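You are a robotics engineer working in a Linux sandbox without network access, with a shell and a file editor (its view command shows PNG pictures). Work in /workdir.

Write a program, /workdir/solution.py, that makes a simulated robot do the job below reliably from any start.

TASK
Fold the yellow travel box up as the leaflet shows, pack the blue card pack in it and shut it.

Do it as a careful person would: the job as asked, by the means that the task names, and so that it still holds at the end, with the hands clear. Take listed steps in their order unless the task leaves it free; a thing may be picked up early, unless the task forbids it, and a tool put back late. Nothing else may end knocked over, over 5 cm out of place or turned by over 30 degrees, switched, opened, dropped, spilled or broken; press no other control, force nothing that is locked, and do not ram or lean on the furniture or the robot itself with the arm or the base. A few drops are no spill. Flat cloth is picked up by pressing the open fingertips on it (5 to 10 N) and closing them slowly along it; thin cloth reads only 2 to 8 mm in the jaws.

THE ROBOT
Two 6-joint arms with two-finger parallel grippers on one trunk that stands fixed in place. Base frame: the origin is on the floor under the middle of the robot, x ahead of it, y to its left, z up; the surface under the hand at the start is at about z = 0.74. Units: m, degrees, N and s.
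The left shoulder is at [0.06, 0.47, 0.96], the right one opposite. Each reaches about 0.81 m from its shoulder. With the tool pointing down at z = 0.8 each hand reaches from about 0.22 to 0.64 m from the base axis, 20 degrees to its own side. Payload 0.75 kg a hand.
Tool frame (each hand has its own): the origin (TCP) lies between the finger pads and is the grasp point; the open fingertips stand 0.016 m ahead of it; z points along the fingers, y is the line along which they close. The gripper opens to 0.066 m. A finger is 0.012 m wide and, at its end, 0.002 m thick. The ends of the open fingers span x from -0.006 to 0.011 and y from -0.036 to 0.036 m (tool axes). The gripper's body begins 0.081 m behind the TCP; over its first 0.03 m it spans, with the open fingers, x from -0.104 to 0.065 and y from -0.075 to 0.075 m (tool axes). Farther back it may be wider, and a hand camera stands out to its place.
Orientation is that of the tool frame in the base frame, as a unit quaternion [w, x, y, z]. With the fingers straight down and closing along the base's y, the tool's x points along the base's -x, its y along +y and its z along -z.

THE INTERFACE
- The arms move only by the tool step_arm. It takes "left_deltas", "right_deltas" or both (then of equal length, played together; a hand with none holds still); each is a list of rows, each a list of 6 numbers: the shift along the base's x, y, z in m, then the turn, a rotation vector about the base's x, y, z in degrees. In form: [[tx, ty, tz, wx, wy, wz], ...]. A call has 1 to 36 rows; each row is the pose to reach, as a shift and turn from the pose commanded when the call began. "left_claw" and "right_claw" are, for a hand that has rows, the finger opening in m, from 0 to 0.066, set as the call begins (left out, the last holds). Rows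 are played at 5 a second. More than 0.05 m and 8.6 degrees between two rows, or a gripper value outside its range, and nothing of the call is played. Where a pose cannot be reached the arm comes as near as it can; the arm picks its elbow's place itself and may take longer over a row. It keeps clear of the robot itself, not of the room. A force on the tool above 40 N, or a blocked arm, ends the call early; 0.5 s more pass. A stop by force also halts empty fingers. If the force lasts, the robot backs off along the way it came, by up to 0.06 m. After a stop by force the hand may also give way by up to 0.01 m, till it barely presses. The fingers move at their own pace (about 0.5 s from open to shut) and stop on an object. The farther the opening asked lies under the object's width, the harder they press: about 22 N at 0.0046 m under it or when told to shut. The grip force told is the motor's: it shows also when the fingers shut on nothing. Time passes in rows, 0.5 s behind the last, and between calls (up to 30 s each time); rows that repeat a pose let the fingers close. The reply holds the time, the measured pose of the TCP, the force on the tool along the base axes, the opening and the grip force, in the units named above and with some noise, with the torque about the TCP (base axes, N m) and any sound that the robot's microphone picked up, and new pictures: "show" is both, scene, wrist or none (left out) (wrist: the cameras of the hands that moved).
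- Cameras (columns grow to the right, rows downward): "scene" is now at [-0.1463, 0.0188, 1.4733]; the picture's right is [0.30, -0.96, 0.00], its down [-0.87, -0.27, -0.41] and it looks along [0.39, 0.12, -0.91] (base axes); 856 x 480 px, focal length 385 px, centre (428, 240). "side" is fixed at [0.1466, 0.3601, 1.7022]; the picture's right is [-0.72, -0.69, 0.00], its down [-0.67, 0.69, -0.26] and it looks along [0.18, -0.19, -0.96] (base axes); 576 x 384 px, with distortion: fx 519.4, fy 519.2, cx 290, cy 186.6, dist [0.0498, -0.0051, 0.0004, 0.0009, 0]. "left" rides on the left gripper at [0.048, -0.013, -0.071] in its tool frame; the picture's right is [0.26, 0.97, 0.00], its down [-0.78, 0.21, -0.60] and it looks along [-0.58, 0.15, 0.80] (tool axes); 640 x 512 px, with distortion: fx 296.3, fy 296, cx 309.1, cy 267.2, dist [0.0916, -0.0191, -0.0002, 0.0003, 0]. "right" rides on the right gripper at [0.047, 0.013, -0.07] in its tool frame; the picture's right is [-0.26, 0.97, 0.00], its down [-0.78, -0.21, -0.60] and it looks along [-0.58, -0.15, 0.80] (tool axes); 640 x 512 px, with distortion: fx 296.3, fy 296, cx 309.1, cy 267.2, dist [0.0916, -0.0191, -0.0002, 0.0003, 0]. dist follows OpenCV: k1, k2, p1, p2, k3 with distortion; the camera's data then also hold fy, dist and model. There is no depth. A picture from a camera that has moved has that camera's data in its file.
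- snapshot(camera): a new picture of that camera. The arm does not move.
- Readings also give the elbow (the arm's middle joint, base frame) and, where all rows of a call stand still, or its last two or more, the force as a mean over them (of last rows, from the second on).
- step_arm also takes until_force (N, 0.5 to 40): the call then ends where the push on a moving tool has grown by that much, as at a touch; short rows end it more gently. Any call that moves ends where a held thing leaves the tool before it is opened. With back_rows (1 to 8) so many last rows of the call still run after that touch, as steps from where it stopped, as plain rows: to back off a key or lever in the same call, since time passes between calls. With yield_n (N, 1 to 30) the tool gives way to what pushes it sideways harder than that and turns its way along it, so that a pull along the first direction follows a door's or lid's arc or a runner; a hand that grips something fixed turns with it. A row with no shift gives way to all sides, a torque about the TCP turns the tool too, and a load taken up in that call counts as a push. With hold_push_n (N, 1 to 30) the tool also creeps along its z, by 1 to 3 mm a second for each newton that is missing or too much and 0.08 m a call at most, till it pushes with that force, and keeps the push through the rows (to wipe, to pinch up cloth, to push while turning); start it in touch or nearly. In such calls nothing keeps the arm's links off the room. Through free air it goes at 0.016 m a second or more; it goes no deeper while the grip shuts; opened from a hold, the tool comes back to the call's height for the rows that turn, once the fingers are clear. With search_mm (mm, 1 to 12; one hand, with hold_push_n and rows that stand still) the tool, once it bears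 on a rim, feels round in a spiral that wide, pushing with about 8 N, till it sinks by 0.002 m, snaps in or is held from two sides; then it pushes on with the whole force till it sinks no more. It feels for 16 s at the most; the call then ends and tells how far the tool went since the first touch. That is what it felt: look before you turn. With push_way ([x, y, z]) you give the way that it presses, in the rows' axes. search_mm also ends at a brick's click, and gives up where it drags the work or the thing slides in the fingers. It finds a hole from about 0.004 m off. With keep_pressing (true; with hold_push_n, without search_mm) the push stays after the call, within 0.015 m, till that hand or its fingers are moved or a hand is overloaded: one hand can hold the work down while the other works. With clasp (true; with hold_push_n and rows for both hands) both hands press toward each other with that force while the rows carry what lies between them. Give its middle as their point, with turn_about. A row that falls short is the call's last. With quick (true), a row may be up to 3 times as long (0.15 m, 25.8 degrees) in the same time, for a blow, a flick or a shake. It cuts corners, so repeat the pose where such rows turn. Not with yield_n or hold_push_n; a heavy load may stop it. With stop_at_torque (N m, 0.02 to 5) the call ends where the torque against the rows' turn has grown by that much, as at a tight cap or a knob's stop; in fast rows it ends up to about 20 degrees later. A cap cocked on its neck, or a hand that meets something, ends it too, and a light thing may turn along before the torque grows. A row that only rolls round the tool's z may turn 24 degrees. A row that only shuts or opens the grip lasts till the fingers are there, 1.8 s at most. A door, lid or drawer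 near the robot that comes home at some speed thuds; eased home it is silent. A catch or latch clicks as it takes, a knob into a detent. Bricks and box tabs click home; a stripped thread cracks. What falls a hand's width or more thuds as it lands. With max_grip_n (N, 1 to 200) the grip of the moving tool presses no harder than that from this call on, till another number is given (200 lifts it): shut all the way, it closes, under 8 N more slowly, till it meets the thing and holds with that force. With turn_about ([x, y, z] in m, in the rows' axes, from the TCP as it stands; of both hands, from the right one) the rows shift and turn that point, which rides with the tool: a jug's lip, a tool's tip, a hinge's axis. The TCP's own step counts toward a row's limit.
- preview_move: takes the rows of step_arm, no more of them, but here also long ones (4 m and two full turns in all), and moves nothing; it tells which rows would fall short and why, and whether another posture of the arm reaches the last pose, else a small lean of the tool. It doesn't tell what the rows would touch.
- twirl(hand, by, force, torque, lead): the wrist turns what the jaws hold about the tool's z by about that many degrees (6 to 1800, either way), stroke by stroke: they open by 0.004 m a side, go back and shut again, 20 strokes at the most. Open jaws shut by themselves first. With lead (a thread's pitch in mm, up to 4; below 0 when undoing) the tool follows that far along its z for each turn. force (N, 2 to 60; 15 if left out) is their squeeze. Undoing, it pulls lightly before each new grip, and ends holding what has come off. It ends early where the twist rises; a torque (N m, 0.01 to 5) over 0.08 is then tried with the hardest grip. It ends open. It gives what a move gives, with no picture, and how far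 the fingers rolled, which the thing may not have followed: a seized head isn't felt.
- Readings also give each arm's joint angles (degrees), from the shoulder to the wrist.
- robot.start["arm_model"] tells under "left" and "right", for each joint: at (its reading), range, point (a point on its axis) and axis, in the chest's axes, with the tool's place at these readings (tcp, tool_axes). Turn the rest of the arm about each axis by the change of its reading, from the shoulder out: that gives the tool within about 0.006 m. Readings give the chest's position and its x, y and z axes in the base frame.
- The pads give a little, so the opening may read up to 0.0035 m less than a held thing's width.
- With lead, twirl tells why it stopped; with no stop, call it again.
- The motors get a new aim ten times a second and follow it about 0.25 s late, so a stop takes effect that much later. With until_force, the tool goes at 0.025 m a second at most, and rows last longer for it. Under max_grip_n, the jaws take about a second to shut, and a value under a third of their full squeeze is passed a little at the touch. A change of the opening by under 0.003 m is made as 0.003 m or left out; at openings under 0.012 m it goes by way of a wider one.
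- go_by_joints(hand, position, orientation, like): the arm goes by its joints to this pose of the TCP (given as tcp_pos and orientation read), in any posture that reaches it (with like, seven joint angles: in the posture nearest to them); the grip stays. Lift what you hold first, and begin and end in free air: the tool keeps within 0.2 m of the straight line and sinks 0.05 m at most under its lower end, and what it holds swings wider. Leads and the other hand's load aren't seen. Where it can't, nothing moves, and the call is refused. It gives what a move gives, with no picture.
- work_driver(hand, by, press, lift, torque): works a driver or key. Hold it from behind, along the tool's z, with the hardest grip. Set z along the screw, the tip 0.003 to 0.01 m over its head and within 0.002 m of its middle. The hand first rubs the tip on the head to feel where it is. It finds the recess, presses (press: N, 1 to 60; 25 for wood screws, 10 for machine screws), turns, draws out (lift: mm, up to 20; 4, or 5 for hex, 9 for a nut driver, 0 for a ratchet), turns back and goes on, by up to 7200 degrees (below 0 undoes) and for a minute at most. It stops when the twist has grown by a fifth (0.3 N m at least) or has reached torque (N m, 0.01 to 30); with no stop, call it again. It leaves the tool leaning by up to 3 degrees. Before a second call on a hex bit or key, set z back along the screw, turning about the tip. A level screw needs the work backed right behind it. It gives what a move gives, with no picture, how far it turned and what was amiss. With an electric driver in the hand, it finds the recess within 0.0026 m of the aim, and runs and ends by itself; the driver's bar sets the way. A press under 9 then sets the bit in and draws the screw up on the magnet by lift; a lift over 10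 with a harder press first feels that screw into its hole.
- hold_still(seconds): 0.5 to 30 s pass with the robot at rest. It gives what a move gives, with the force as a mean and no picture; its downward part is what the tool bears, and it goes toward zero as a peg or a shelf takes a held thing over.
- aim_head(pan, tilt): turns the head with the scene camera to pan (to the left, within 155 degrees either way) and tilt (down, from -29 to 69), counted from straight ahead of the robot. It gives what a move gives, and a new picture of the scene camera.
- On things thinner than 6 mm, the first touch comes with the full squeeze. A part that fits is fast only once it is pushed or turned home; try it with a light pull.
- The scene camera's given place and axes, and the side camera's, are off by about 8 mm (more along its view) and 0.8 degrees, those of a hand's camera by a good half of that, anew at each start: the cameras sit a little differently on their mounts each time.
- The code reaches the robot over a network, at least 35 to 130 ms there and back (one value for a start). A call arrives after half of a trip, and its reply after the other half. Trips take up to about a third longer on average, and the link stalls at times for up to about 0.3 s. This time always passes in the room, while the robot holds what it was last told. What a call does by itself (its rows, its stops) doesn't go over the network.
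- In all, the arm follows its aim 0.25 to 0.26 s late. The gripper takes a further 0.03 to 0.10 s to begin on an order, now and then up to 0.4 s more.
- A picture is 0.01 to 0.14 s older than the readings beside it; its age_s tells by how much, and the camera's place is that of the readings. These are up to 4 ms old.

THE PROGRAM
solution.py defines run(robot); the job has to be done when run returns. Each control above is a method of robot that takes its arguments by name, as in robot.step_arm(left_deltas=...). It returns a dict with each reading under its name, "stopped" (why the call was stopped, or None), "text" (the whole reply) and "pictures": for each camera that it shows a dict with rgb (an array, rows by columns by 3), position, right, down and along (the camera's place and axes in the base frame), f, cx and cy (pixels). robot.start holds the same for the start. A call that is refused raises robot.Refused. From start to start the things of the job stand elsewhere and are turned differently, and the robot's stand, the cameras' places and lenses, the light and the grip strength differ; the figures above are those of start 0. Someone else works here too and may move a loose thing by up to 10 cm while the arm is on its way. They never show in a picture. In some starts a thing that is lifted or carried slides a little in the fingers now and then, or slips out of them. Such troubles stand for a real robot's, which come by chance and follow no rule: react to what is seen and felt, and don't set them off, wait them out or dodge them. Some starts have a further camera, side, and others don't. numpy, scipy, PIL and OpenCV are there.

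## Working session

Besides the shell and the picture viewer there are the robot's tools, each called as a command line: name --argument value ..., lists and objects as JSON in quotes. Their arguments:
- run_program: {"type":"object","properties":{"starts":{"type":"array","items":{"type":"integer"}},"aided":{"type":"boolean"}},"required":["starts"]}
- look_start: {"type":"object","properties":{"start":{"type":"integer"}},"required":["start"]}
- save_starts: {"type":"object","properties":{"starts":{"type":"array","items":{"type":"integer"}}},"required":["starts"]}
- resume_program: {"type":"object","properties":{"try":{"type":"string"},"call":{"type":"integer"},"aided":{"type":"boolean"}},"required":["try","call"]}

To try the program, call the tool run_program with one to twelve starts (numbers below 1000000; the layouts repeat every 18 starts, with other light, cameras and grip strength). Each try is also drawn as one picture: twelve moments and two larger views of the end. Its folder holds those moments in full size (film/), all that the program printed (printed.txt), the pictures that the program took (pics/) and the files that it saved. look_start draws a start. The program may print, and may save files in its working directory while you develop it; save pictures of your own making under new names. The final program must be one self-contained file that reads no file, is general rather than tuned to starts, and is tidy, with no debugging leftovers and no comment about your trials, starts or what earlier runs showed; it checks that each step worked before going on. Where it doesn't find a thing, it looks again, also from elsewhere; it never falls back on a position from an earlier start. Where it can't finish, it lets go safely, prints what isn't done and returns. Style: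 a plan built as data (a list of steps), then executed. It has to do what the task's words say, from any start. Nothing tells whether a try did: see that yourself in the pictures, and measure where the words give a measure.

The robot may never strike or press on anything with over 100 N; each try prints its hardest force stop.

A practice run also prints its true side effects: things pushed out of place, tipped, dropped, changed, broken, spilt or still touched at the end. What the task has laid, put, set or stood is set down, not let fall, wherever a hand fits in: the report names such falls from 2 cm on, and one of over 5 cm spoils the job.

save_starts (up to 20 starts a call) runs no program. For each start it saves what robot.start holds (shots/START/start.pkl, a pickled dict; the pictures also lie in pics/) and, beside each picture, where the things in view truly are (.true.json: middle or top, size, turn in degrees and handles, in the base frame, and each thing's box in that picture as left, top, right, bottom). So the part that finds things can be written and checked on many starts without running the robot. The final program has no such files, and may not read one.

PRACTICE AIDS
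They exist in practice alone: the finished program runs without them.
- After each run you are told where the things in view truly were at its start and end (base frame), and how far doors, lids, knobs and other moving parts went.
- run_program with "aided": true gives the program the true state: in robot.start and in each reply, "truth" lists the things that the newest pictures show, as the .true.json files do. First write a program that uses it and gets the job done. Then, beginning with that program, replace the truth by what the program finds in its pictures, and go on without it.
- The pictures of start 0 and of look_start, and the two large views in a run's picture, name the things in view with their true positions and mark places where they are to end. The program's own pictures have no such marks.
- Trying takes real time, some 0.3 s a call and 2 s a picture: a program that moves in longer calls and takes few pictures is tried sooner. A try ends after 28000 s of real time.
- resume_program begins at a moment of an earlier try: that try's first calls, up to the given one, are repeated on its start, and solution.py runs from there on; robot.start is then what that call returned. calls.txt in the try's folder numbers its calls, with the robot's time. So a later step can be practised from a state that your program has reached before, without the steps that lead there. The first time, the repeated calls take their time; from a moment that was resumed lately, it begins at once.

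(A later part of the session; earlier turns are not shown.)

```bash
cd /workdir && cat src/30_vision.py
```

```text
# ---------------------------------------------------------------- seeing

class View:
    """One picture with its lens, and the readings of the arms when it was taken."""

    def __init__(self, camera, picture, joints, widths):
        self.camera, self.joints, self.widths = camera, joints, widths
        self.rgb = picture["rgb"]
        self.focal = np.array([picture["f"], picture.get("fy", picture["f"])])
        self.centre = np.array([picture["cx"], picture["cy"]])
        self.dist = np.array(picture.get("dist", np.zeros(5)), float)
        axes = np.array([picture["right"], picture["down"], picture["along"]]).T
        self.stated = Pose(picture["position"], turn(rotvec(axes)))
        smooth = cv2.GaussianBlur(self.rgb.astype(np.float32), (0, 0), 0.7)
        red, green, blue = np.moveaxis(smooth, -1, 0)
        self.bright = smooth.max(-1)
        self.light = np.log(red + green + 20)
        self.yellow = (green - blue) / (green + blue + 10)
        self.blue = (blue - red) / (blue + red + 10)
        self.plain = cv2.erode(np.float32((self.yellow < 0.27) & (self.bright > 60)), np.ones((5, 5)))
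        self.robot = None

    def project(self, pose, points):
        local = pose.inverse()(points)
        flat = local[..., :2] / np.maximum(local[..., 2:], 1e-3)
        square = np.minimum((flat ** 2).sum(-1, keepdims=True), 3)
        return flat * (1 + self.dist[0] * square + self.dist[1] * square ** 2) * self.focal + self.centre

    def rays(self, pose, pixels):
        bent = (np.asarray(pixels) - self.centre) / self.focal
        flat = bent
        for _ in range(5):
            square = np.minimum((flat ** 2).sum(-1, keepdims=True), 3)
            flat = bent / (1 + self.dist[0] * square + self.dist[1] * square ** 2)
        return unit(np.concatenate([flat, np.ones_like(flat[..., :1])], -1) @ pose.R.T)

    def inside(self, pixels, margin=3):
        return ((pixels > margin) & (pixels < np.array(self.rgb.shape[1::-1]) - 1 - margin)).all(-1)

    def across(self, pose, points, tangents):
        """Where lines show: pixels, the picture's normals, and the pixels that they move per metre."""
        pixels = self.project(pose, points)
        slopes = np.stack([self.project(pose, points + 1e-5 * axis) - pixels for axis in (X, Y, Z)], -1) / 1e-5
        along = np.einsum("nij,nj->ni", slopes, tangents)
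        normals = unit(along[:, ::-1] * [1, -1] + 1e-9)
        return pixels, normals, np.einsum("ni,nij->nj", normals, slopes)


def sample(image, pixels):
    return map_coordinates(image, [pixels[..., 1], pixels[..., 0]], order=1, mode="nearest")


def find_steps(profiles, reach, usable=True):
    """The strongest fall in each profile (half-pixel samples, centred): its offset in pixels and its size."""
    falls = (profiles[:, :-6] - profiles[:, 6:]) * usable
    offsets = (np.arange(falls.shape[1]) - (falls.shape[1] - 1) / 2) / 2
    best = (falls * (np.abs(offsets) <= reach[:, None]) / (1 + (offsets / reach[:, None]) ** 2 / 2)).argmax(1)
    rows = np.arange(len(best))
    window = profiles[rows[:, None], best[:, None] + np.arange(7)]
    share = np.clip((window - window[:, -1:]) / (window[:, :1] - window[:, -1:] + 1e-9), 0, 1)
    return offsets[best] + (share.sum(1) - 3.5) / 2, falls[rows, best]


def leeway(J, P, scale):
    """How many pixels each edge may lie from where it is expected."""
    return np.clip(scale * np.sqrt(np.maximum(((J @ P) * J).sum(1), 0)) + 2, 2, 40)


def lines_across(pixels, normals, reach):
    span = np.ceil(reach.max(initial=0)) + 2
    return pixels[:, None] + normals[:, None] * np.arange(-span, span + 0.1, 0.5)[:, None]


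def card_edges(view, pixels, normals, reach, bare):
    """How far out along each normal the card's edge shows, and whether it shows at all."""
    line = lines_across(pixels, normals, reach)
    yellow, light, bright = (sample(image, line) for image in (view.yellow, view.light, view.bright))
    seen = view.inside(line, 1)
    card = seen[:, :-6] & seen[:, 6:] & (yellow[:, :-6] > 0.3)
    miss, fall = find_steps(yellow, reach, card & (bright[:, 6:] > 25))
    both = card & (yellow[:, 6:] > 0.3)
    (darker, down), (lighter, rise) = find_steps(light, reach, both), find_steps(-light, reach, both)
    return np.where(bare, miss, np.where(down > rise, darker, lighter)), np.where(bare, fall > 0.13, np.maximum(down, rise) > 0.07)


def blocked(hulls, origin, rays):
    """Which rays meet one of the convex bodies, each given by its planes."""
    hit = np.zeros(rays.shape[:-1], bool)
    for planes in hulls:
        room, speed = -(planes[:, :3] @ origin + planes[:, 3]), rays @ planes[:, :3].T
        length = room / np.where(np.abs(speed) < 1e-9, 1e-9, speed)
        enter = np.where(speed < 0, length, 0).max(-1)
        hit |= (enter < np.where(speed >= 0, length, np.inf).min(-1)) & (enter > 0)
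    return hit


def hull(corners, margin):
    return ConvexHull(corners).equations - [0, 0, 0, margin]


class Belief:
    """What is known of the box and of the robot's own errors, kept as an extended Kalman filter."""
    OFFSETS = {"left": slice(0, 6), "right": slice(6, 12)}
    MOUNT = {"left": slice(12, 18), "right": slice(18, 24), "scene": slice(24, 30)}
    BOX = slice(30, 36)
    ANGLES = slice(36, 36 + len(CREASES))
    SLOP = slice(ANGLES.stop, ANGLES.stop + 6)

    def __init__(self, kinematics):
        self.kinematics = kinematics
        self.x = np.zeros(self.SLOP.stop)
        self.x[self.BOX][2] = TABLE_Z + CARD / 2
        spread = np.zeros_like(self.x)
        for hand in HANDS:
            spread[self.OFFSETS[hand]] = np.array([1, 1, 1, 2.5, 2.5, 2.5]) * DEG
            spread[self.MOUNT[hand]] = [5 * MM] * 3 + [0.4 * DEG] * 3
        spread[self.MOUNT["scene"]] = [8 * MM, 8 * MM, 12 * MM] + [0.8 * DEG] * 3
        spread[self.BOX] = [0, 0, 1 * MM, 0, 0, 0]
        self.P = np.diag(spread ** 2 + 1e-12)

    def frame(self):
        x = self.x[self.BOX]
        return Pose(x[:3], turn([x[3], x[4], 0]) @ turn(x[5] * Z))

    def angles(self):
        return dict(zip(CREASES, self.x[self.ANGLES]))

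    def poses(self):
        return fold(self.frame(), self.angles())

    def angle(self, name):
        """A crease's angle and its uncertainty, in degrees."""
        k = self.ANGLES.start + CREASES.index(name)
        return self.x[k] / DEG, np.sqrt(self.P[k, k]) / DEG

    def forget(self, k, value, spread):
        self.x[k] = value
        self.P[k, :] = self.P[:, k] = 0
        self.P[k, k] = spread ** 2 + 1e-12

    def expect(self, name, degrees, spread):
        self.forget(self.ANGLES.start + CREASES.index(name), degrees * DEG, spread * DEG)

    def place(self, x, y, yaw, spread, turned):
        for k, value, doubt in ((0, x, spread), (1, y, spread), (5, yaw, turned)):
            self.forget(self.BOX.start + k, value, doubt)

    def doubt(self, spread, turned):
        """The box may have slid and turned by so much."""
        for k, doubt in ((0, spread), (1, spread), (5, turned)):
            self.P[self.BOX.start + k, self.BOX.start + k] += doubt ** 2

    def tool(self, hand, joints):
        return self.kinematics[hand].pose(joints + self.x[self.OFFSETS[hand]])

    def camera(self, view):
        """The camera's true pose, and the screw (spin, shift at the origin) by which each state moves it."""
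        screws, pose = np.zeros((len(self.x), 6)), view.stated
        if view.camera in HANDS:
            arm, joints = self.kinematics[view.camera], view.joints[view.camera]
            tool, axes, points = arm.forward(joints + self.x[self.OFFSETS[view.camera]])
            pose = tool @ arm.pose(joints).inverse() @ pose
            screws[self.OFFSETS[view.camera]] = np.hstack([axes, np.cross(points, axes)])
        for part in (self.MOUNT[view.camera], self.SLOP):
            pose = pose @ Pose(self.x[part][:3], turn(self.x[part][3:]))
            screws[part] = np.block([[np.zeros((3, 3)), pose.R.T], [pose.R.T, np.cross(pose.p, pose.R.T)]])
        return pose, screws

    def robot_hulls(self, view):
        hulls = []
        for hand in HANDS:
            joints = view.joints[hand] + self.x[self.OFFSETS[hand]]
            tool, _, points = self.kinematics[hand].forward(joints)
            parts = gripper_parts(view.widths[hand])
            if hand == view.camera:
                hulls += [hull(tool(part), 1 * MM) for part in parts[:4]]
                continue
            hulls += [hull(tool(part), 5 * MM) for part in parts]
            cube = block((-40, 40), (-40, 40), (-40, 40))
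            hulls += [hull(np.vstack([cube + points[a], cube + points[b]]), 0) for a, b in ((1, 2), (2, 4))]
        if view.camera == "scene":
            hulls.append(hull(block((-300, 175), (-620, 620), (815, 835)), 3 * MM))
        return hulls

    def in_sight(self, view, pixels):
        """Which pixels lie in the picture and not on the robot."""
        if view.robot is None:
            camera = self.camera(view)[0]
            cells = np.moveaxis(np.mgrid[0:view.rgb.shape[0]:4, 0:view.rgb.shape[1]:4][::-1], 0, -1) + 1.5
            view.robot = blocked(self.robot_hulls(view), camera.p, view.rays(camera, cells)).astype(np.float32)
        return view.inside(pixels) & (sample(view.robot, (pixels - 1.5) / 4) < 0.3)

    def rims(self, view, camera, poses, panels=NAMES):
        """The rim points of some panels that ought to show as edges: their panels, places, pixels,
        outward normals in the picture, pixels moved per metre, and whether no card lies behind them."""
        keep = np.flatnonzero(np.isin(BLANK.panel, [NAMES.index(name) for name in panels]))
        own, hinged = BLANK.panel[keep], BLANK.hinged[keep]
        axes, origins = np.array([poses[name].R for name in NAMES]), np.array([poses[name].p for name in NAMES])
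        points = np.einsum("nij,nj->ni", axes[own], BLANK.point[keep]) + origins[own]
        outward, up = np.einsum("nij,nj->ni", axes[own], BLANK.normal[keep]), axes[own, :, 2]
        sight = unit(camera.p - points)
        points = points - up * (np.sign((sight * up).sum(1) * (sight * outward).sum(1)) * CARD / 2 * ~hinged)[:, None]
        pixels, normals, pull = view.across(camera, points, np.cross(up, outward))
        flip = np.sign((pull * outward).sum(1))[:, None]
        normals, pull = normals * flip, pull * flip
        beside = pixels[:, None] + normals[:, None] * np.array([-4, -2.5, 2.5, 4])[:, None]
        clear = self.in_sight(view, beside[:, [0, 3]]).all(1) & (camera.inverse()(points)[:, 2] > 0.03)
        label, reach = np.full((len(own), 4), -1), np.zeros((len(own), 4))
        label[clear], reach[clear] = BLANK.cast(poses, camera.p, view.rays(camera, beside[clear]))
        clear &= (label[:, :2] == own[:, None]).all(1) & (label[:, 2] == label[:, 3]) & (label[:, 2] != own)
        bare = label[:, 2] < 0
        creased = hinged & (np.abs((axes[label[:, 2], :, 2] * up).sum(1)) < 0.85)
        clear &= bare | creased | (~hinged & (reach[:, 2] > np.linalg.norm(points - camera.p, axis=1) + 6 * MM))
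        return own[clear], points[clear], pixels[clear], normals[clear], pull[clear], bare[clear]

    def box_edges(self, view, P, scale):
        """How far the box's edges show from where they are expected, and how that hangs on the state."""
        (camera, screws), poses = self.camera(view), self.poses()
        own, points, pixels, normals, pull, bare = self.rims(view, camera, poses)
        J = -np.hstack([np.cross(points, pull), pull]) @ screws.T
        J[:, self.BOX] = np.hstack([pull, np.cross(points - poses["floor"].p, pull)])
        for k, name in enumerate(CREASES):
            moved = np.isin(own, [NAMES.index(each) for each in moved_by(name)])
            axis, pivot = poses[name].R @ PANELS[name].axis, poses[name](PANELS[name].pivot)
            J[:, self.ANGLES.start + k] = moved * (np.cross(axis, points - pivot) * pull).sum(1)
        miss, found = card_edges(view, pixels, normals, leeway(J, P, scale), bare)
        return J, miss, np.where(bare, 1.0, 2.0), found, pixels + normals * miss[:, None]

    def support(self, view, angles, panels):
        """How strongly a picture bears out some panels at these angles: by their edges, less any of their card that is not yellow."""
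        camera, poses = self.camera(view)[0], fold(self.frame(), angles)
        _, _, pixels, normals, _, bare = self.rims(view, camera, poses, panels)
        found = card_edges(view, pixels, normals, np.full(len(bare), 2.5), bare)[1]
        points = np.vstack([poses[name](BLANK.inland[name]) for name in panels])
        pixels = view.project(camera, points)
        seen = self.in_sight(view, pixels) & (camera.inverse()(points)[:, 2] > 0.03)
        return np.where(bare, found - 0.4, 0.6 * (found - 0.4)).sum() - 0.5 * (seen & (sample(view.plain, pixels) > 0.5)).sum()

    def finger_edges(self, view, P, scale):
        """The same for the outline of the camera's own open fingers."""
        camera, screws = self.camera(view)
        tool = self.tool(view.camera, view.joints[view.camera])
        width, lines = view.widths[view.camera], []
        for sign in (1, -1):
            ends = [[finger_corner(back, side, face, sign, width) for back in (1 * MM, 36 * MM)]
                    for side, face in ((-1, 0), (1, 1))]
            ends.append([finger_corner(0, side, 0, sign, width) for side in (-1, 1)])
            middle = finger_corner(20 * MM, 1, 0, sign, width)
            for (a, b), count in zip(ends, (18, 18, 8)):
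                lines += [(a + share * (b - a), b - a, middle) for share in np.linspace(0.1, 0.9, count)]
        points, tangents, middles = np.moveaxis(np.array(lines), 1, 0)
        points = tool(points)
        pixels, normals, pull = view.across(camera, points, unit(tangents) @ tool.R.T)
        flip = np.sign(((pixels - view.project(camera, tool(middles))) * normals).sum(1))[:, None]
        normals, pull = normals * flip, pull * flip
        J = np.zeros((len(points), len(self.x)))
        mount = self.MOUNT[view.camera]
        J[:, mount] = -np.hstack([np.cross(points, pull), pull]) @ screws[mount].T
        reach = leeway(J, P, scale)
        bright = sample(view.bright, lines_across(pixels, normals, reach))
        miss, rise = find_steps(-bright, reach, bright[:, :-6] < 90)
        return J, miss, np.full(len(miss), 0.7), rise > 22, pixels + normals * miss[:, None]

    def fit(self, view, edges):
        """Takes in one picture. Tells for each edge point in view whether it shows where it is now expected."""
        slop = [0.6 * MM] * 3 + [0.15 * DEG] * 3 if view.camera in HANDS else [0.1 * MM] * 3 + [0.01 * DEG] * 3
        for k, spread in zip(range(self.SLOP.start, self.SLOP.stop), slop):
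            self.forget(k, 0, spread)
        start, prior = self.x.copy(), self.P
        P = prior
        for narrow in (1, 0.6, 0.35, 0.2, 0.1, 0.03, 0, 0):
            J, miss, noise, found, pixels = edges(view, narrow ** 2 * prior + P * (narrow < 1), 2.5)
            target = miss + J @ (self.x - start)
            width = noise + narrow * np.sqrt(np.maximum(((J @ prior) * J).sum(1), 0))
            left = miss
            for _ in range(6):
                weight = found / (1 + (left / width) ** 2) ** 2 / (8 * noise ** 2)
                P = np.linalg.solve(np.eye(len(start)) + prior @ J.T @ (J * weight[:, None]), prior)
                step = P @ J.T @ (weight * target)
                left = target - J @ step
                width = np.maximum(noise, 0.8 * width)
            self.x = start + step
        self.P = (P + P.T) / 2
        agree = found & (np.abs(left) < 1.5 * noise)
        view.matched = pixels[agree]
        return agree


def table_map(view, pose, height, cell):
    """The picture's pixel for each cell of a level grid, and the grid."""
    xs, ys = np.meshgrid(np.arange(-0.1, 1.0, cell), np.arange(-0.7, 0.8, cell), indexing="ij")
    grid = np.stack([xs, ys, np.full_like(xs, height)], -1)
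    pixels = view.project(pose, grid)
    return pixels, grid, view.inside(pixels) & (pose.inverse()(grid)[..., 2] > 0.05)


def find_blank(belief, view):
    """The flat blank's place and heading, and how well its shape fits there (up to 1)."""
    cell = 4 * MM
    pixels, grid, seen = table_map(view, belief.camera(view)[0], TABLE_Z, cell)
    bright = sample(view.bright, pixels)
    lit = seen & (bright > 0.45 * np.percentile(bright[seen], 90))
    evidence = (lit * np.clip((sample(view.yellow, pixels) - 0.33) / 0.08, -1, 1)).astype(np.float32)
    near = np.stack(np.meshgrid(*[np.arange(-72, 73) * cell] * 2, indexing="ij"), -1)
    best = (-np.inf,)
    for yaw in np.arange(-180, 180, 3) * DEG:
        shape = (BLANK.label(near @ turn(yaw * Z)[:2, :2]) >= 0).astype(np.float32)
        rim = cv2.dilate(shape, np.ones((9, 9))) - shape
        score = cv2.filter2D(evidence, -1, shape - rim, borderType=cv2.BORDER_CONSTANT) / (shape + rim).sum()
        at = np.unravel_index(score.argmax(), score.shape)
        best = max(best, (score[at], *grid[at][:2], yaw))
    return best
```

```bash
cd /workdir && cat src/35_things.py src/38_room.py src/40_motion.py
```

```text
PACK = block((-37, 37), (-27, 27), (0, 24))


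def blue_patches(view):
    """The pixels of the largest blue patches, by ever stricter measures of blue."""
    for least in (0.03, 0.16, 0.3):
        blue = cv2.morphologyEx(np.uint8((view.blue > least) & (view.bright > 25)), cv2.MORPH_OPEN, np.ones((3, 3)))
        _, labels, stats, _ = cv2.connectedComponentsWithStats(blue)
        for k in 1 + np.argsort(-stats[1:, cv2.CC_STAT_AREA])[:8]:
            if np.percentile(view.blue[labels == k], 90) > 0.2:
                yield np.argwhere(labels == k)[:, ::-1]


def find_pack(belief, view):
    """The pose of the pack's underside on the table, and how well its shape fits there (up to 1)."""
    camera = belief.camera(view)[0]
    best = (0, None)
    for patch in blue_patches(view):
        middle = patch.mean(0)
        ray = view.rays(camera, middle)
        place = camera.p + ray * (TABLE_Z + 0.02 - camera.p[2]) / min(ray[2], -0.1)
        size = 0.07 * view.focal[0] / np.linalg.norm(place - camera.p)
        if not 0.15 < len(patch) / size ** 2 < 2 or not 0.1 < place[0] < 0.8 or abs(place[1]) > 0.6:
            continue
        zoom = 60 / size
        pixels = middle + np.stack(np.meshgrid(*[np.arange(-80, 80) / zoom] * 2), -1)
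        tone = sample(view.blue, pixels)
        evidence = np.clip((tone - np.median(tone) - 0.2) / 0.1, -1, 1)
        _, labels = cv2.connectedComponents(np.uint8(evidence > 0))
        cells = np.argwhere(labels == 1 + np.bincount(labels.ravel(), minlength=2)[1:].argmax())
        if len(cells) < 500:
            continue
        cv2.fillConvexPoly(evidence, cv2.convexHull(np.int32(cells[:, ::-1])), 1)
        evidence *= belief.in_sight(view, pixels)
        outside = np.maximum(evidence, 0).sum()

        def misfit(x):
            corners = view.project(camera, Pose([*x[:2], TABLE_Z], turn(x[2] * 20 * Z))(PACK))
            outline = cv2.convexHull(np.int32(16 * (corners - pixels[0, 0]) * zoom))
            shape = cv2.fillConvexPoly(np.zeros((160, 160), np.uint8), outline, 255, cv2.LINE_AA, 4)
            return -(shape * evidence).sum() / 255 / max(outside, 0.7 * shape.sum() / 255)

        for yaw in np.arange(-60, 91, 30) * DEG:
            first = np.array([*place[:2], yaw / 20])
            fit = minimize(misfit, first, method="Nelder-Mead", options={
                "initial_simplex": first + np.vstack([np.zeros(3), 6 * MM * np.eye(3)]), "xatol": 1e-4})
            if -fit.fun > best[0]:
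                best = (-fit.fun, Pose([*fit.x[:2], TABLE_Z], turn(np.arctan(np.tan(fit.x[2] * 20)) * Z)))
    return best


def find_leaflet(belief, view):
    """Points along the foot of the white leaflet that stands beyond the blank."""
    pixels, grid, seen = table_map(view, belief.camera(view)[0], TABLE_Z, 4 * MM)
    blue, bright, yellow = (sample(image, pixels) for image in (view.blue, view.bright, view.yellow))
    table = seen & (yellow < 0.3) & (np.linalg.norm(grid - belief.frame()([0.1, 0, 0]), axis=-1) < 0.2)
    tone, light = np.median(blue[table]), np.median(bright[table])
    white = seen & (np.abs(blue - tone - 0.25) < 0.14) & (bright > 0.85 * light)
    white &= grid[..., 0] > belief.frame().p[0] + 0.15
    count, labels = cv2.connectedComponents(cv2.morphologyEx(np.uint8(white), cv2.MORPH_OPEN, np.ones((2, 2))))
    white &= (np.bincount(labels.ravel()) > 150)[labels] & (labels > 0)
    columns = np.flatnonzero(white.any(0))
    return grid[white.argmax(0)[columns], columns]


# ---------------------------------------------------------------- keeping clear
# Bodies are clouds of points on their surfaces.

SPACING = 9 * MM
AMPLE = 25 * MM


def surface(corners, spacing=SPACING):
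    """Points all over a convex body."""
    points = []
    for a, b, c in corners[ConvexHull(corners).simplices]:
        count = int(np.linalg.norm([b - a, c - a, c - b], axis=1).max() / (0.7 * spacing)) + 1
        i, j = np.triu_indices(count + 1)
        points.append(a + (np.outer(j - i, b - a) + np.outer(i, c - a)) / count)
    points = np.vstack(points)
    return np.vstack([corners, points[np.unique(np.round(points / spacing), axis=0, return_index=True)[1]]])


@lru_cache
def gripper_cloud(width, tips=True):
    cloud = np.vstack([surface(part) for part in gripper_parts(width)])
    return cloud if tips else cloud[cloud[:, 2] < -25 * MM]


def arm_cloud(kinematics, q, width, tips=True):
    """The hand and the forearm."""
    tool, axes, points = kinematics.forward(q)
    along = unit(points[4] - points[3])
    ring = np.array([turn(k * 30 * DEG * along) @ axes[4] for k in range(12)]) * 36 * MM
    forearm = points[4] + np.arange(-0.25, 0.04, 0.014)[:, None, None] * along + ring
    return np.vstack([tool(gripper_cloud(round(width, 2), tips)), forearm.reshape(-1, 3)])


PANEL_CLOUDS = {name: surface(np.vstack([np.c_[panel.outline, np.full(len(panel.outline), height)]
                                         for height in (-CARD / 2, CARD / 2)]), 5 * MM) for name, panel in PANELS.items()}
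CLOSED_FINGERS = np.vstack([surface(part, 3 * MM) for part in gripper_parts(0)[0:4:2]])
ROBOT_PLATE = surface(block((130, 182), (-450, 450), (802, 840)))


def box_cloud(frame, angles, but=()):
    """Those parts of the box that stand off the table."""
    cloud = np.vstack([pose(PANEL_CLOUDS[name]) for name, pose in fold(frame, angles).items() if name not in but])
    return cloud[cloud[:, 2] > frame.p[2] + 8 * MM]


class Room:
    """Things to keep clear of, the table included. The other arm gets a wider berth."""

    def __init__(self, *clouds, arm=()):
        self.trees = [(cKDTree(np.vstack(each)), berth) for each, berth in ((clouds, 0), (arm, 7 * MM)) if len(each)]

    def clearance(self, cloud):
        return min(AMPLE, cloud[:, 2].min() - TABLE_Z + 5 * MM,
                   *(tree.query(cloud, distance_upper_bound=AMPLE + berth)[0].min() - berth for tree, berth in self.trees))


# ---------------------------------------------------------------- moving

POINT_DOWN = np.diag([-1.0, 1, -1])


class Arm:
    """Keeps one arm's commanded joints, and leads them by their friction and sag."""
    FRICTION = np.array([0.3, 0.18, 0.25, 0.17, 0.15, 0.3]) * DEG
    FRICTION_PER_NM = np.array([0, 0.08, 0.06, 0, 0, 0]) * DEG
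    SAG_PER_NM = np.array([0, 0.176, 0.155, 0.75, 0.5, 0]) * DEG
    GIVE_PER_NM = np.array([0.72, 0.22, 0.26, 1.1, 1.1, 0]) * DEG

    def __init__(self, start, hand):
        self.hand, self.kinematics = hand, Kinematics(start, hand)
        self.read(start)
        self.rest()
        self.halted()

    def read(self, reply):
        w, *xyz = reply[self.hand + "_orientation"]
        pose = Pose(reply[self.hand + "_tcp_pos"], Rotation.from_quat([*xyz, w]).as_matrix())
        rough = np.array(reply[self.hand + "_joint angles"])[Kinematics.JOINTS] * DEG
        self.joints = self.kinematics.solve(pose, rough)[0]
        self.width = reply[self.hand + "_grip_width"]
        self.force = np.array(reply[self.hand + "_contact_force"])

    def rest(self):
        """Takes the measured joints as the aim."""
        self.aim, self.lead, self.strain, self.push = self.joints, np.zeros(6), np.zeros(6), np.zeros(3)

    def halted(self):
        """The robot has stopped the arm and holds it where it is, so its commanded pose is known only roughly."""
        self.command = self.kinematics.pose(self.joints - self.SAG_PER_NM * self.kinematics.gravity(self.joints))
        self.adrift = True

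    def lacking(self):
        """The further push that would take the fingertips to where they were sent."""
        tool, axes, points = self.kinematics.forward(self.aim)
        levers = np.cross(axes, tool(TIP_Z * Z) - points)
        miss = tool(TIP_Z * Z) - self.kinematics.pose(self.joints)(TIP_Z * Z)
        return np.linalg.solve(levers.T @ (levers * self.GIVE_PER_NM[:, None]), miss)

    def commands(self, path):
        """The poses to command so that the joints pass through the given angles, pushing with the given forces."""
        poses = []
        for q, push in path:
            tool, axes, points = self.kinematics.forward(q)
            torque, weight = np.cross(axes, tool(TIP_Z * Z) - points) @ push, self.kinematics.gravity(q)
            strain = self.GIVE_PER_NM * torque
            self.lead = np.clip(self.lead + (q + strain - self.aim - self.strain) / (0.15 * DEG), -1, 1)
            self.aim, self.strain, self.push = q, strain, push
            friction = self.FRICTION + self.FRICTION_PER_NM * np.abs(weight - torque)
            poses.append(self.kinematics.pose(q + strain - self.SAG_PER_NM * weight + friction * self.lead))
        return poses


def row_marks(spans):
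    """For legs that take so many seconds: each row's leg, and how far along it the row lies."""
    times = np.r_[0, np.cumsum(np.maximum(spans, 1e-3))]
    marks = np.interp(np.linspace(0, times[-1], int(np.ceil(5 * times[-1])) + 1)[1:], times, range(len(times)))
    legs = np.minimum(marks.astype(int), len(spans) - 1)
    return list(zip(legs, marks - legs))


class Rig:
    """The robot, moved in true places of the base frame."""

    def __init__(self, robot):
        self.robot, self.carrying, self.clicks = robot, False, 0
        self.arms = {hand: Arm(robot.start, hand) for hand in HANDS}
        self.belief = Belief({hand: arm.kinematics for hand, arm in self.arms.items()})

    def take(self, reply):
        for arm in self.arms.values():
            arm.read(reply)
        self.reply = reply
        self.clicks += str(reply.get("heard")).count("click")

    def tool(self, hand):
        """Where the hand is."""
        return self.belief.tool(hand, self.arms[hand].joints)

    def aim(self, hand):
        """Where the hand was last sent."""
        return self.belief.tool(hand, self.arms[hand].aim)

    def view(self, camera, reply=None):
        reply = reply or self.robot.snapshot(camera=camera)
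        return View(camera, reply["pictures"][camera], {hand: arm.joints for hand, arm in self.arms.items()},
                    {hand: arm.width for hand, arm in self.arms.items()})

    def jump(self, hand, pose, **options):
        """Goes by the joints to a pose as read, after which the commanded pose is known exactly."""
        arm = self.arms[hand]
        *xyz, w = Rotation.from_matrix(pose.R).as_quat()
        self.take(self.robot.go_by_joints(hand=hand, position=pose.p.tolist(), orientation=[float(v) for v in (w, *xyz)], **options))
        arm.rest()
        arm.command, arm.adrift = pose, False

    def joints(self, hand):
        """The true angles that the joints were last sent to."""
        return self.arms[hand].aim + self.belief.x[Belief.OFFSETS[hand]]

    def move(self, paths, speed=0.1, spin=30, **options):
        """Takes each hand, in step, through its list of poses, each with the force to push there if any."""
        count = max(len(path) for path in paths.values())
        legs, pushes = {}, {}
        for hand, path in paths.items():
            stops = [(self.aim(hand), self.arms[hand].push), *path, *[path[-1]] * (count - len(path))]
            legs[hand] = [stop[0] if isinstance(stop, tuple) else stop for stop in stops]
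            pushes[hand] = np.array([stop[1] if isinstance(stop, tuple) else np.zeros(3) for stop in stops], float)
        spans = [[max(*(legs[hand][k].gap(legs[hand][k + 1]) / np.array([speed, spin * DEG])),
                      np.linalg.norm(pushes[hand][k + 1] - pushes[hand][k]) / 12) for k in range(count)]
                 for hand in paths]
        rows = {hand: [] for hand in paths}
        for hand, leg in legs.items():
            q = self.joints(hand)
            for k, share in row_marks(np.max(spans, 0)):
                q, miss = self.arms[hand].kinematics.solve(leg[k].toward(leg[k + 1], share), q)
                if miss > 4 * MM:
                    raise Failed(f"the {hand} hand cannot reach {leg[k + 1].p.round(3)}")
                rows[hand].append((q, pushes[hand][k] + share * (pushes[hand][k + 1] - pushes[hand][k])))
        self.follow(rows, **options)

    def swing(self, hand, route, **options):
        """Takes a free hand through closely spaced joint angles."""
        poses = [self.arms[hand].kinematics.pose(q) for q in route]
        spans = [max(*(a.gap(b) / np.array([0.18, 36 * DEG])), np.abs(step).max() / (45 * DEG))
                 for a, b, step in zip(poses, poses[1:], np.diff(route, axis=0))]
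        rows = [(route[k] + share * (route[k + 1] - route[k]), np.zeros(3)) for k, share in row_marks(spans)]
        self.follow({hand: rows}, **options)

    def follow(self, rows, grip=None, pause=0, **options):
        """Plays rows of joint angles and pushes. Where only a flap has slipped from the fingers, it goes on."""
        commands = {}
        for hand, path in rows.items():
            path = [(q - self.belief.x[Belief.OFFSETS[hand]], push) for q, push in path + path[-1:] * pause]
            commands[hand] = self.arms[hand].commands(path)
        options |= {hand + "_claw": float(width) for hand, width in (grip or {}).items()}
        while any(commands.values()):
            commands = in_short_rows({hand: [self.arms[hand].command] + poses for hand, poses in commands.items()})
            left, before = len(next(iter(commands.values()))), {hand: arm.command for hand, arm in self.arms.items()}
            call = {name: value for name, value in options.items() if name != "show" or left <= 36}
            for hand, poses in commands.items():
                call[hand + "_deltas"] = [[*(pose.p - before[hand].p).tolist(), *(rotvec(pose.R @ before[hand].R.T) / DEG).tolist()]
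                                          for pose in poses[:36]]
                self.arms[hand].command = poses[:36][-1]
            self.take(self.robot.step_arm(**call))
            trouble, done = self.reply["stopped"] or next((key for key in self.reply if "out of reach" in key), None), 36
            if trouble:
                for arm in self.arms.values():
                    arm.halted()
                if self.carrying or "left the tool" not in trouble:
                    self.give_up_moving()
                    raise Failed(f"a move was cut short: {trouble}")
                done = max(0, int(re.search(r"\d+", trouble).group()) - 2)
                commands = {hand: commands.get(hand, [before[hand]] * left) for hand in HANDS}
            commands = {hand: poses[done:] for hand, poses in commands.items()}

    def give_up_moving(self):
        for arm in self.arms.values():
            arm.rest()


def in_short_rows(commands):
    """Each hand's poses after its first, with more put between those that lie too far apart for one row."""
    steps = np.array([[a.gap(b) for a, b in zip(poses, poses[1:])] for poses in commands.values()])
    parts = (steps / [0.048, 8.3 * DEG]).max(axis=(0, 2)).astype(int) + 1
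    return {hand: [a.toward(b, (k + 1) / count) for a, b, count in zip(poses, poses[1:], parts) for k in range(count)]
            for hand, poses in commands.items()}


def hand_at(point, R, finger=0, width=0):
    """The tool's pose that puts a fingertip (finger +1 or -1; 0: between both) at a point."""
    return Pose(np.asarray(point) - R @ [TIP_X, finger * width / 2, TIP_Z], R)


def pointing(along, closing):
    """The tool's axes for fingers that point one way and close along another."""
    along = unit(along)
    across = unit(np.cross(closing, along))
    return np.array([across, np.cross(along, across), along]).T


def attitude(heading, lean=0, toward=0):
    """Fingers down, turned by `heading`; then the wrist leans by `lean` toward the bearing `toward` (degrees)."""
    return turn(lean * DEG * np.array([-np.sin(toward * DEG), np.cos(toward * DEG), 0])) @ turn(heading * DEG * Z) @ POINT_DOWN


def raised(pose, height):
    return Pose(pose.p + height * Z, pose.R)


def drawn_back(pose, length):
    return Pose(pose.p - length * pose.R[:, 2], pose.R)


def other(hand):
    return HANDS[1 - HANDS.index(hand)]
```

```bash
cd /workdir && cat src/45_bench.py
```

```text
# ---------------------------------------------------------------- working at the table

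def parking(hand):
    return Pose([0.3, 0.36 * SIDE[hand], 0.96], attitude(-30 * SIDE[hand]))


def pressing_attitudes(hand):
    """Ways to stand a hand on its fingertips, each with a cost."""
    side = SIDE[hand]
    leans = [(0, 0)] + list(product((15, 23, 32, 45), (55, 90, 115, 135, 160)))
    return [(lean * 0.08 * MM + abs(heading + 45) * 0.01 * MM, attitude(heading * side, lean, toward * side))
            for (lean, toward), heading in product(leans, range(-180, 180, 45))]


class Bench(Rig):
    """The robot with what it knows of the things on the table."""

    def __init__(self, robot):
        super().__init__(robot)
        self.pack, self.leaflet, self.holder, self.held = None, np.zeros((0, 3)), None, None

    def body(self, hand):
        return arm_cloud(self.arms[hand].kinematics, self.joints(hand), self.arms[hand].width)

    def crowds(self, hand, cloud, margin=AMPLE):
        return cKDTree(self.body(hand)).query(cloud, distance_upper_bound=margin)[0].min() < margin

    def surroundings(self):
        heights = np.arange(0, 0.25, SPACING)[:, None, None]
        leaflet = (self.leaflet + heights * [0.15, 0, 1]).reshape(-1, 3)
        return np.vstack([ROBOT_PLATE, leaflet] + ([self.pack(surface(PACK))] if self.pack else []))

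    def box(self, changes=None, but=()):
        """The box's cloud, with some creases at other angles (degrees) than now."""
        angles = self.belief.angles() | {name: angle * DEG for name, angle in (changes or {}).items()}
        return box_cloud(self.belief.frame(), angles, but)

    def track(self, hand, poses):
        """The joint angles along a list of poses, and the least ease on the way."""
        kinematics = self.arms[hand].kinematics
        q, miss = kinematics.posture(poses[0])
        route = [q]
        for pose in poses[1:]:
            q, more = kinematics.solve(pose, q)
            route, miss = route + [q], max(miss, more)
        return route, min(map(kinematics.ease, route)) if miss < 0.5 * MM else -1

    def choose(self, hand, ways, width, room, least=6 * MM, tips=False):
        """Of ways (cost, poses, result), the result of the one that is best in reach and in the clear."""
        best, choice = -np.inf, None
        for cost, poses, result in sorted(ways, key=lambda way: way[0]):
            if AMPLE - cost <= best:
                break
            clear = min(room.clearance(pose(gripper_cloud(round(width, 2), tips))) for pose in poses)
            if clear < least or clear - cost <= best:
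                continue
            route, ease = self.track(hand, poses)
            if ease < 0:
                continue
            clear = min(room.clearance(arm_cloud(self.arms[hand].kinematics, q, width, tips)) for q in route)
            score = clear - cost - 0.6 * MM * max(0, 15 - ease / DEG)
            if clear >= least and score > best:
                best, choice, self.chosen = score, result, (clear, cost, ease / DEG)
        if choice is None:
            raise Failed(f"the {hand} hand has no room to work")
        return choice

    def grip(self, hand, width, pause=3, **options):
        """Opens or shuts the fingers where the hand is."""
        self.move({hand: [(self.aim(hand), self.arms[hand].push)]}, grip={hand: width}, pause=pause, **options)

    def travel(self, hand, pose, width=None, **options):
        """Takes a free hand to a pose by a clear way, its fingers opened no wider than they must be."""
        arm = self.arms[hand]
        width = arm.width if width is None else width
        narrow = min(width, arm.width)
        room = Room(self.surroundings(), self.box(), self.body(other(hand)))
        start, (goal, miss) = self.joints(hand), arm.kinematics.posture(pose)
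        if miss > 2 * MM:
            raise Failed(f"the {hand} hand cannot reach {pose.p.round(3)}")
        if self.crowds(other(hand), arm_cloud(arm.kinematics, goal, width), 5 * MM):
            raise Failed(f"the {other(hand)} hand is in the way")
        ends = [(arm.kinematics.pose(q).p, room.clearance(arm_cloud(arm.kinematics, q, narrow)) - 2 * MM) for q in (start, goal)]

        def spare(q):
            """The room at some joint angles beyond what is wanted there: less of it near the way's ends."""
            place = arm.kinematics.pose(q).p
            wanted = min(18 * MM, *(clear + 0.15 * np.linalg.norm(place - end) for end, clear in ends))
            return room.clearance(arm_cloud(arm.kinematics, q, narrow)) / max(wanted, 1 * MM)

        def exits(q):
            here = arm.kinematics.pose(q)
            ways = [[], [drawn_back(here, 0.05)], [raised(here, 0.06)], [raised(here, 0.13)]]
            ways += [[first, Pose(first.p + [-0.02, 0.1 * SIDE[hand], 0.03], first.R)] for first in ways[1] + ways[2]]
            ways += [way + [parking(hand)] for way in ways[:4]]
            tracks = [[q] + [arm.kinematics.posture(stop)[0] for stop in way] for way in ways]
            return [track for track in tracks if np.abs(np.diff(track[:2], axis=0)).sum() < 3 or len(track) == 2]

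        def length(stops):
            return (np.abs(np.diff(stops, axis=0)) * [3, 3, 3, 1, 1, 1]).max(1).sum() + 0.05 * len(stops)

        @lru_cache
        def leg(a, b):
            steps = np.linspace(a, b, 2 + int(length([a, b]) / (5 * DEG)))
            return steps, min(map(spare, steps))

        best = (-np.inf, None)
        for stops in sorted((a + b[::-1] for a, b in product(exits(start), exits(goal))), key=length):
            legs = [leg(tuple(a), tuple(b)) for a, b in zip(stops, stops[1:])]
            clear = min(clear for _, clear in legs)
            if clear > best[0]:
                best = (clear, np.vstack([steps for steps, _ in legs]))
            if clear >= 1:
                break
        if best[0] < 0.5:
            raise Failed(f"the {hand} hand has no clear way")
        if width < arm.width - 3 * MM:
            self.grip(hand, width, 1)
        more = arm.adrift or width > narrow + 3 * MM
        self.swing(hand, best[1], **({} if more else options))
        if arm.adrift:
            self.jump(hand, arm.command, like=self.reply[hand + "_joint angles"])
        if more:
            self.move({hand: [pose]}, grip={hand: width}, pause=2, **options)

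    def sweep(self, hand, poses, width):
        """The clouds of an arm that goes through these poses."""
        return [arm_cloud(self.arms[hand].kinematics, q, width) for q in self.track(hand, poses)[0]]

    def on_box(self, pose, force=(0, 0, 0)):
        """A stop given in the box's frame."""
        frame = self.belief.frame()
        return frame @ pose, frame.R @ force

    def picture(self, camera):
        fresh = camera in self.reply.get("pictures", {})
        return self.view(camera, self.reply if fresh else None)

    def look(self, camera, slid=2 * MM):
        """Fits the box to a picture, allowing for ever larger slides. Returns the share of its edges found."""
        view, belief = self.picture(camera), self.belief
        before, best = (belief.x, belief.P), (-1,)
        for spread in (slid, slid + 4 * MM, slid + 12 * MM):
            belief.x, belief.P = before[0].copy(), before[1].copy()
            belief.doubt(spread, spread / 0.12)
            agree = belief.fit(view, belief.box_edges)
            if agree.sum() > 1.15 * best[0] + 5 or best[0] < 0:
                best = (agree.sum(), agree.sum() / max(len(agree), 1), belief.x, belief.P)
            if best[1] > 0.8:
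                break
        belief.x, belief.P = best[2:]
        self.seen = best[:2]
        return best[1]

    def let_go(self):
        """Lifts the hand that holds the box down."""
        hand, self.holder = self.holder, None
        if hand:
            here = self.aim(hand)
            self.move({hand: [raised(here, 2 * MM), drawn_back(raised(here, 12 * MM), 15 * MM)]}, speed=0.06)

    def park(self, hand):
        if self.holder == hand:
            self.let_go()
        if self.aim(hand).gap(parking(hand))[0] > 0.03:
            self.travel(hand, parking(hand))

    def hold(self, hand, spots, push, arm, *clouds, force=18):
        """Presses the box down on one of some spots (mm), in line with a push (point, way) and clear of some clouds."""
        def lever(spot):
            return 0 if push is None else abs(np.cross(spot.p - np.array([*push[0], 0]) * MM, bearing(push[1]))[2])

        frame, ways = self.belief.frame(), []
        for (u, v), (cost, R) in product(spots, pressing_attitudes(hand)):
            cost += 0.06 * np.hypot(u, v) * MM * (push is None)
            spot = hand_at(np.array([u, v, 1]) * MM, R)
            stays = self.holder == hand and np.allclose(spot.p, self.held.p) and np.allclose(R, self.held.R)
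            ways.append((cost + 0.1 * lever(spot) - 5 * MM * stays, [frame @ spot], (spot, stays)))
        spot, stays = self.choose(hand, ways, 0, Room(self.surroundings(), self.box(), *clouds, arm=arm))
        if stays:
            return
        self.let_go()
        if self.crowds(other(hand), np.vstack(self.sweep(hand, [frame @ spot, frame @ drawn_back(spot, 30 * MM)], 0))):
            self.park(other(hand))
        self.travel(hand, frame @ drawn_back(spot, 30 * MM), 0, show="wrist")
        self.look(hand)
        self.move({hand: [self.on_box(drawn_back(spot, 5 * MM)), self.on_box(spot, -force * Z)]}, speed=0.04)
        self.holder, self.held = hand, spot
```

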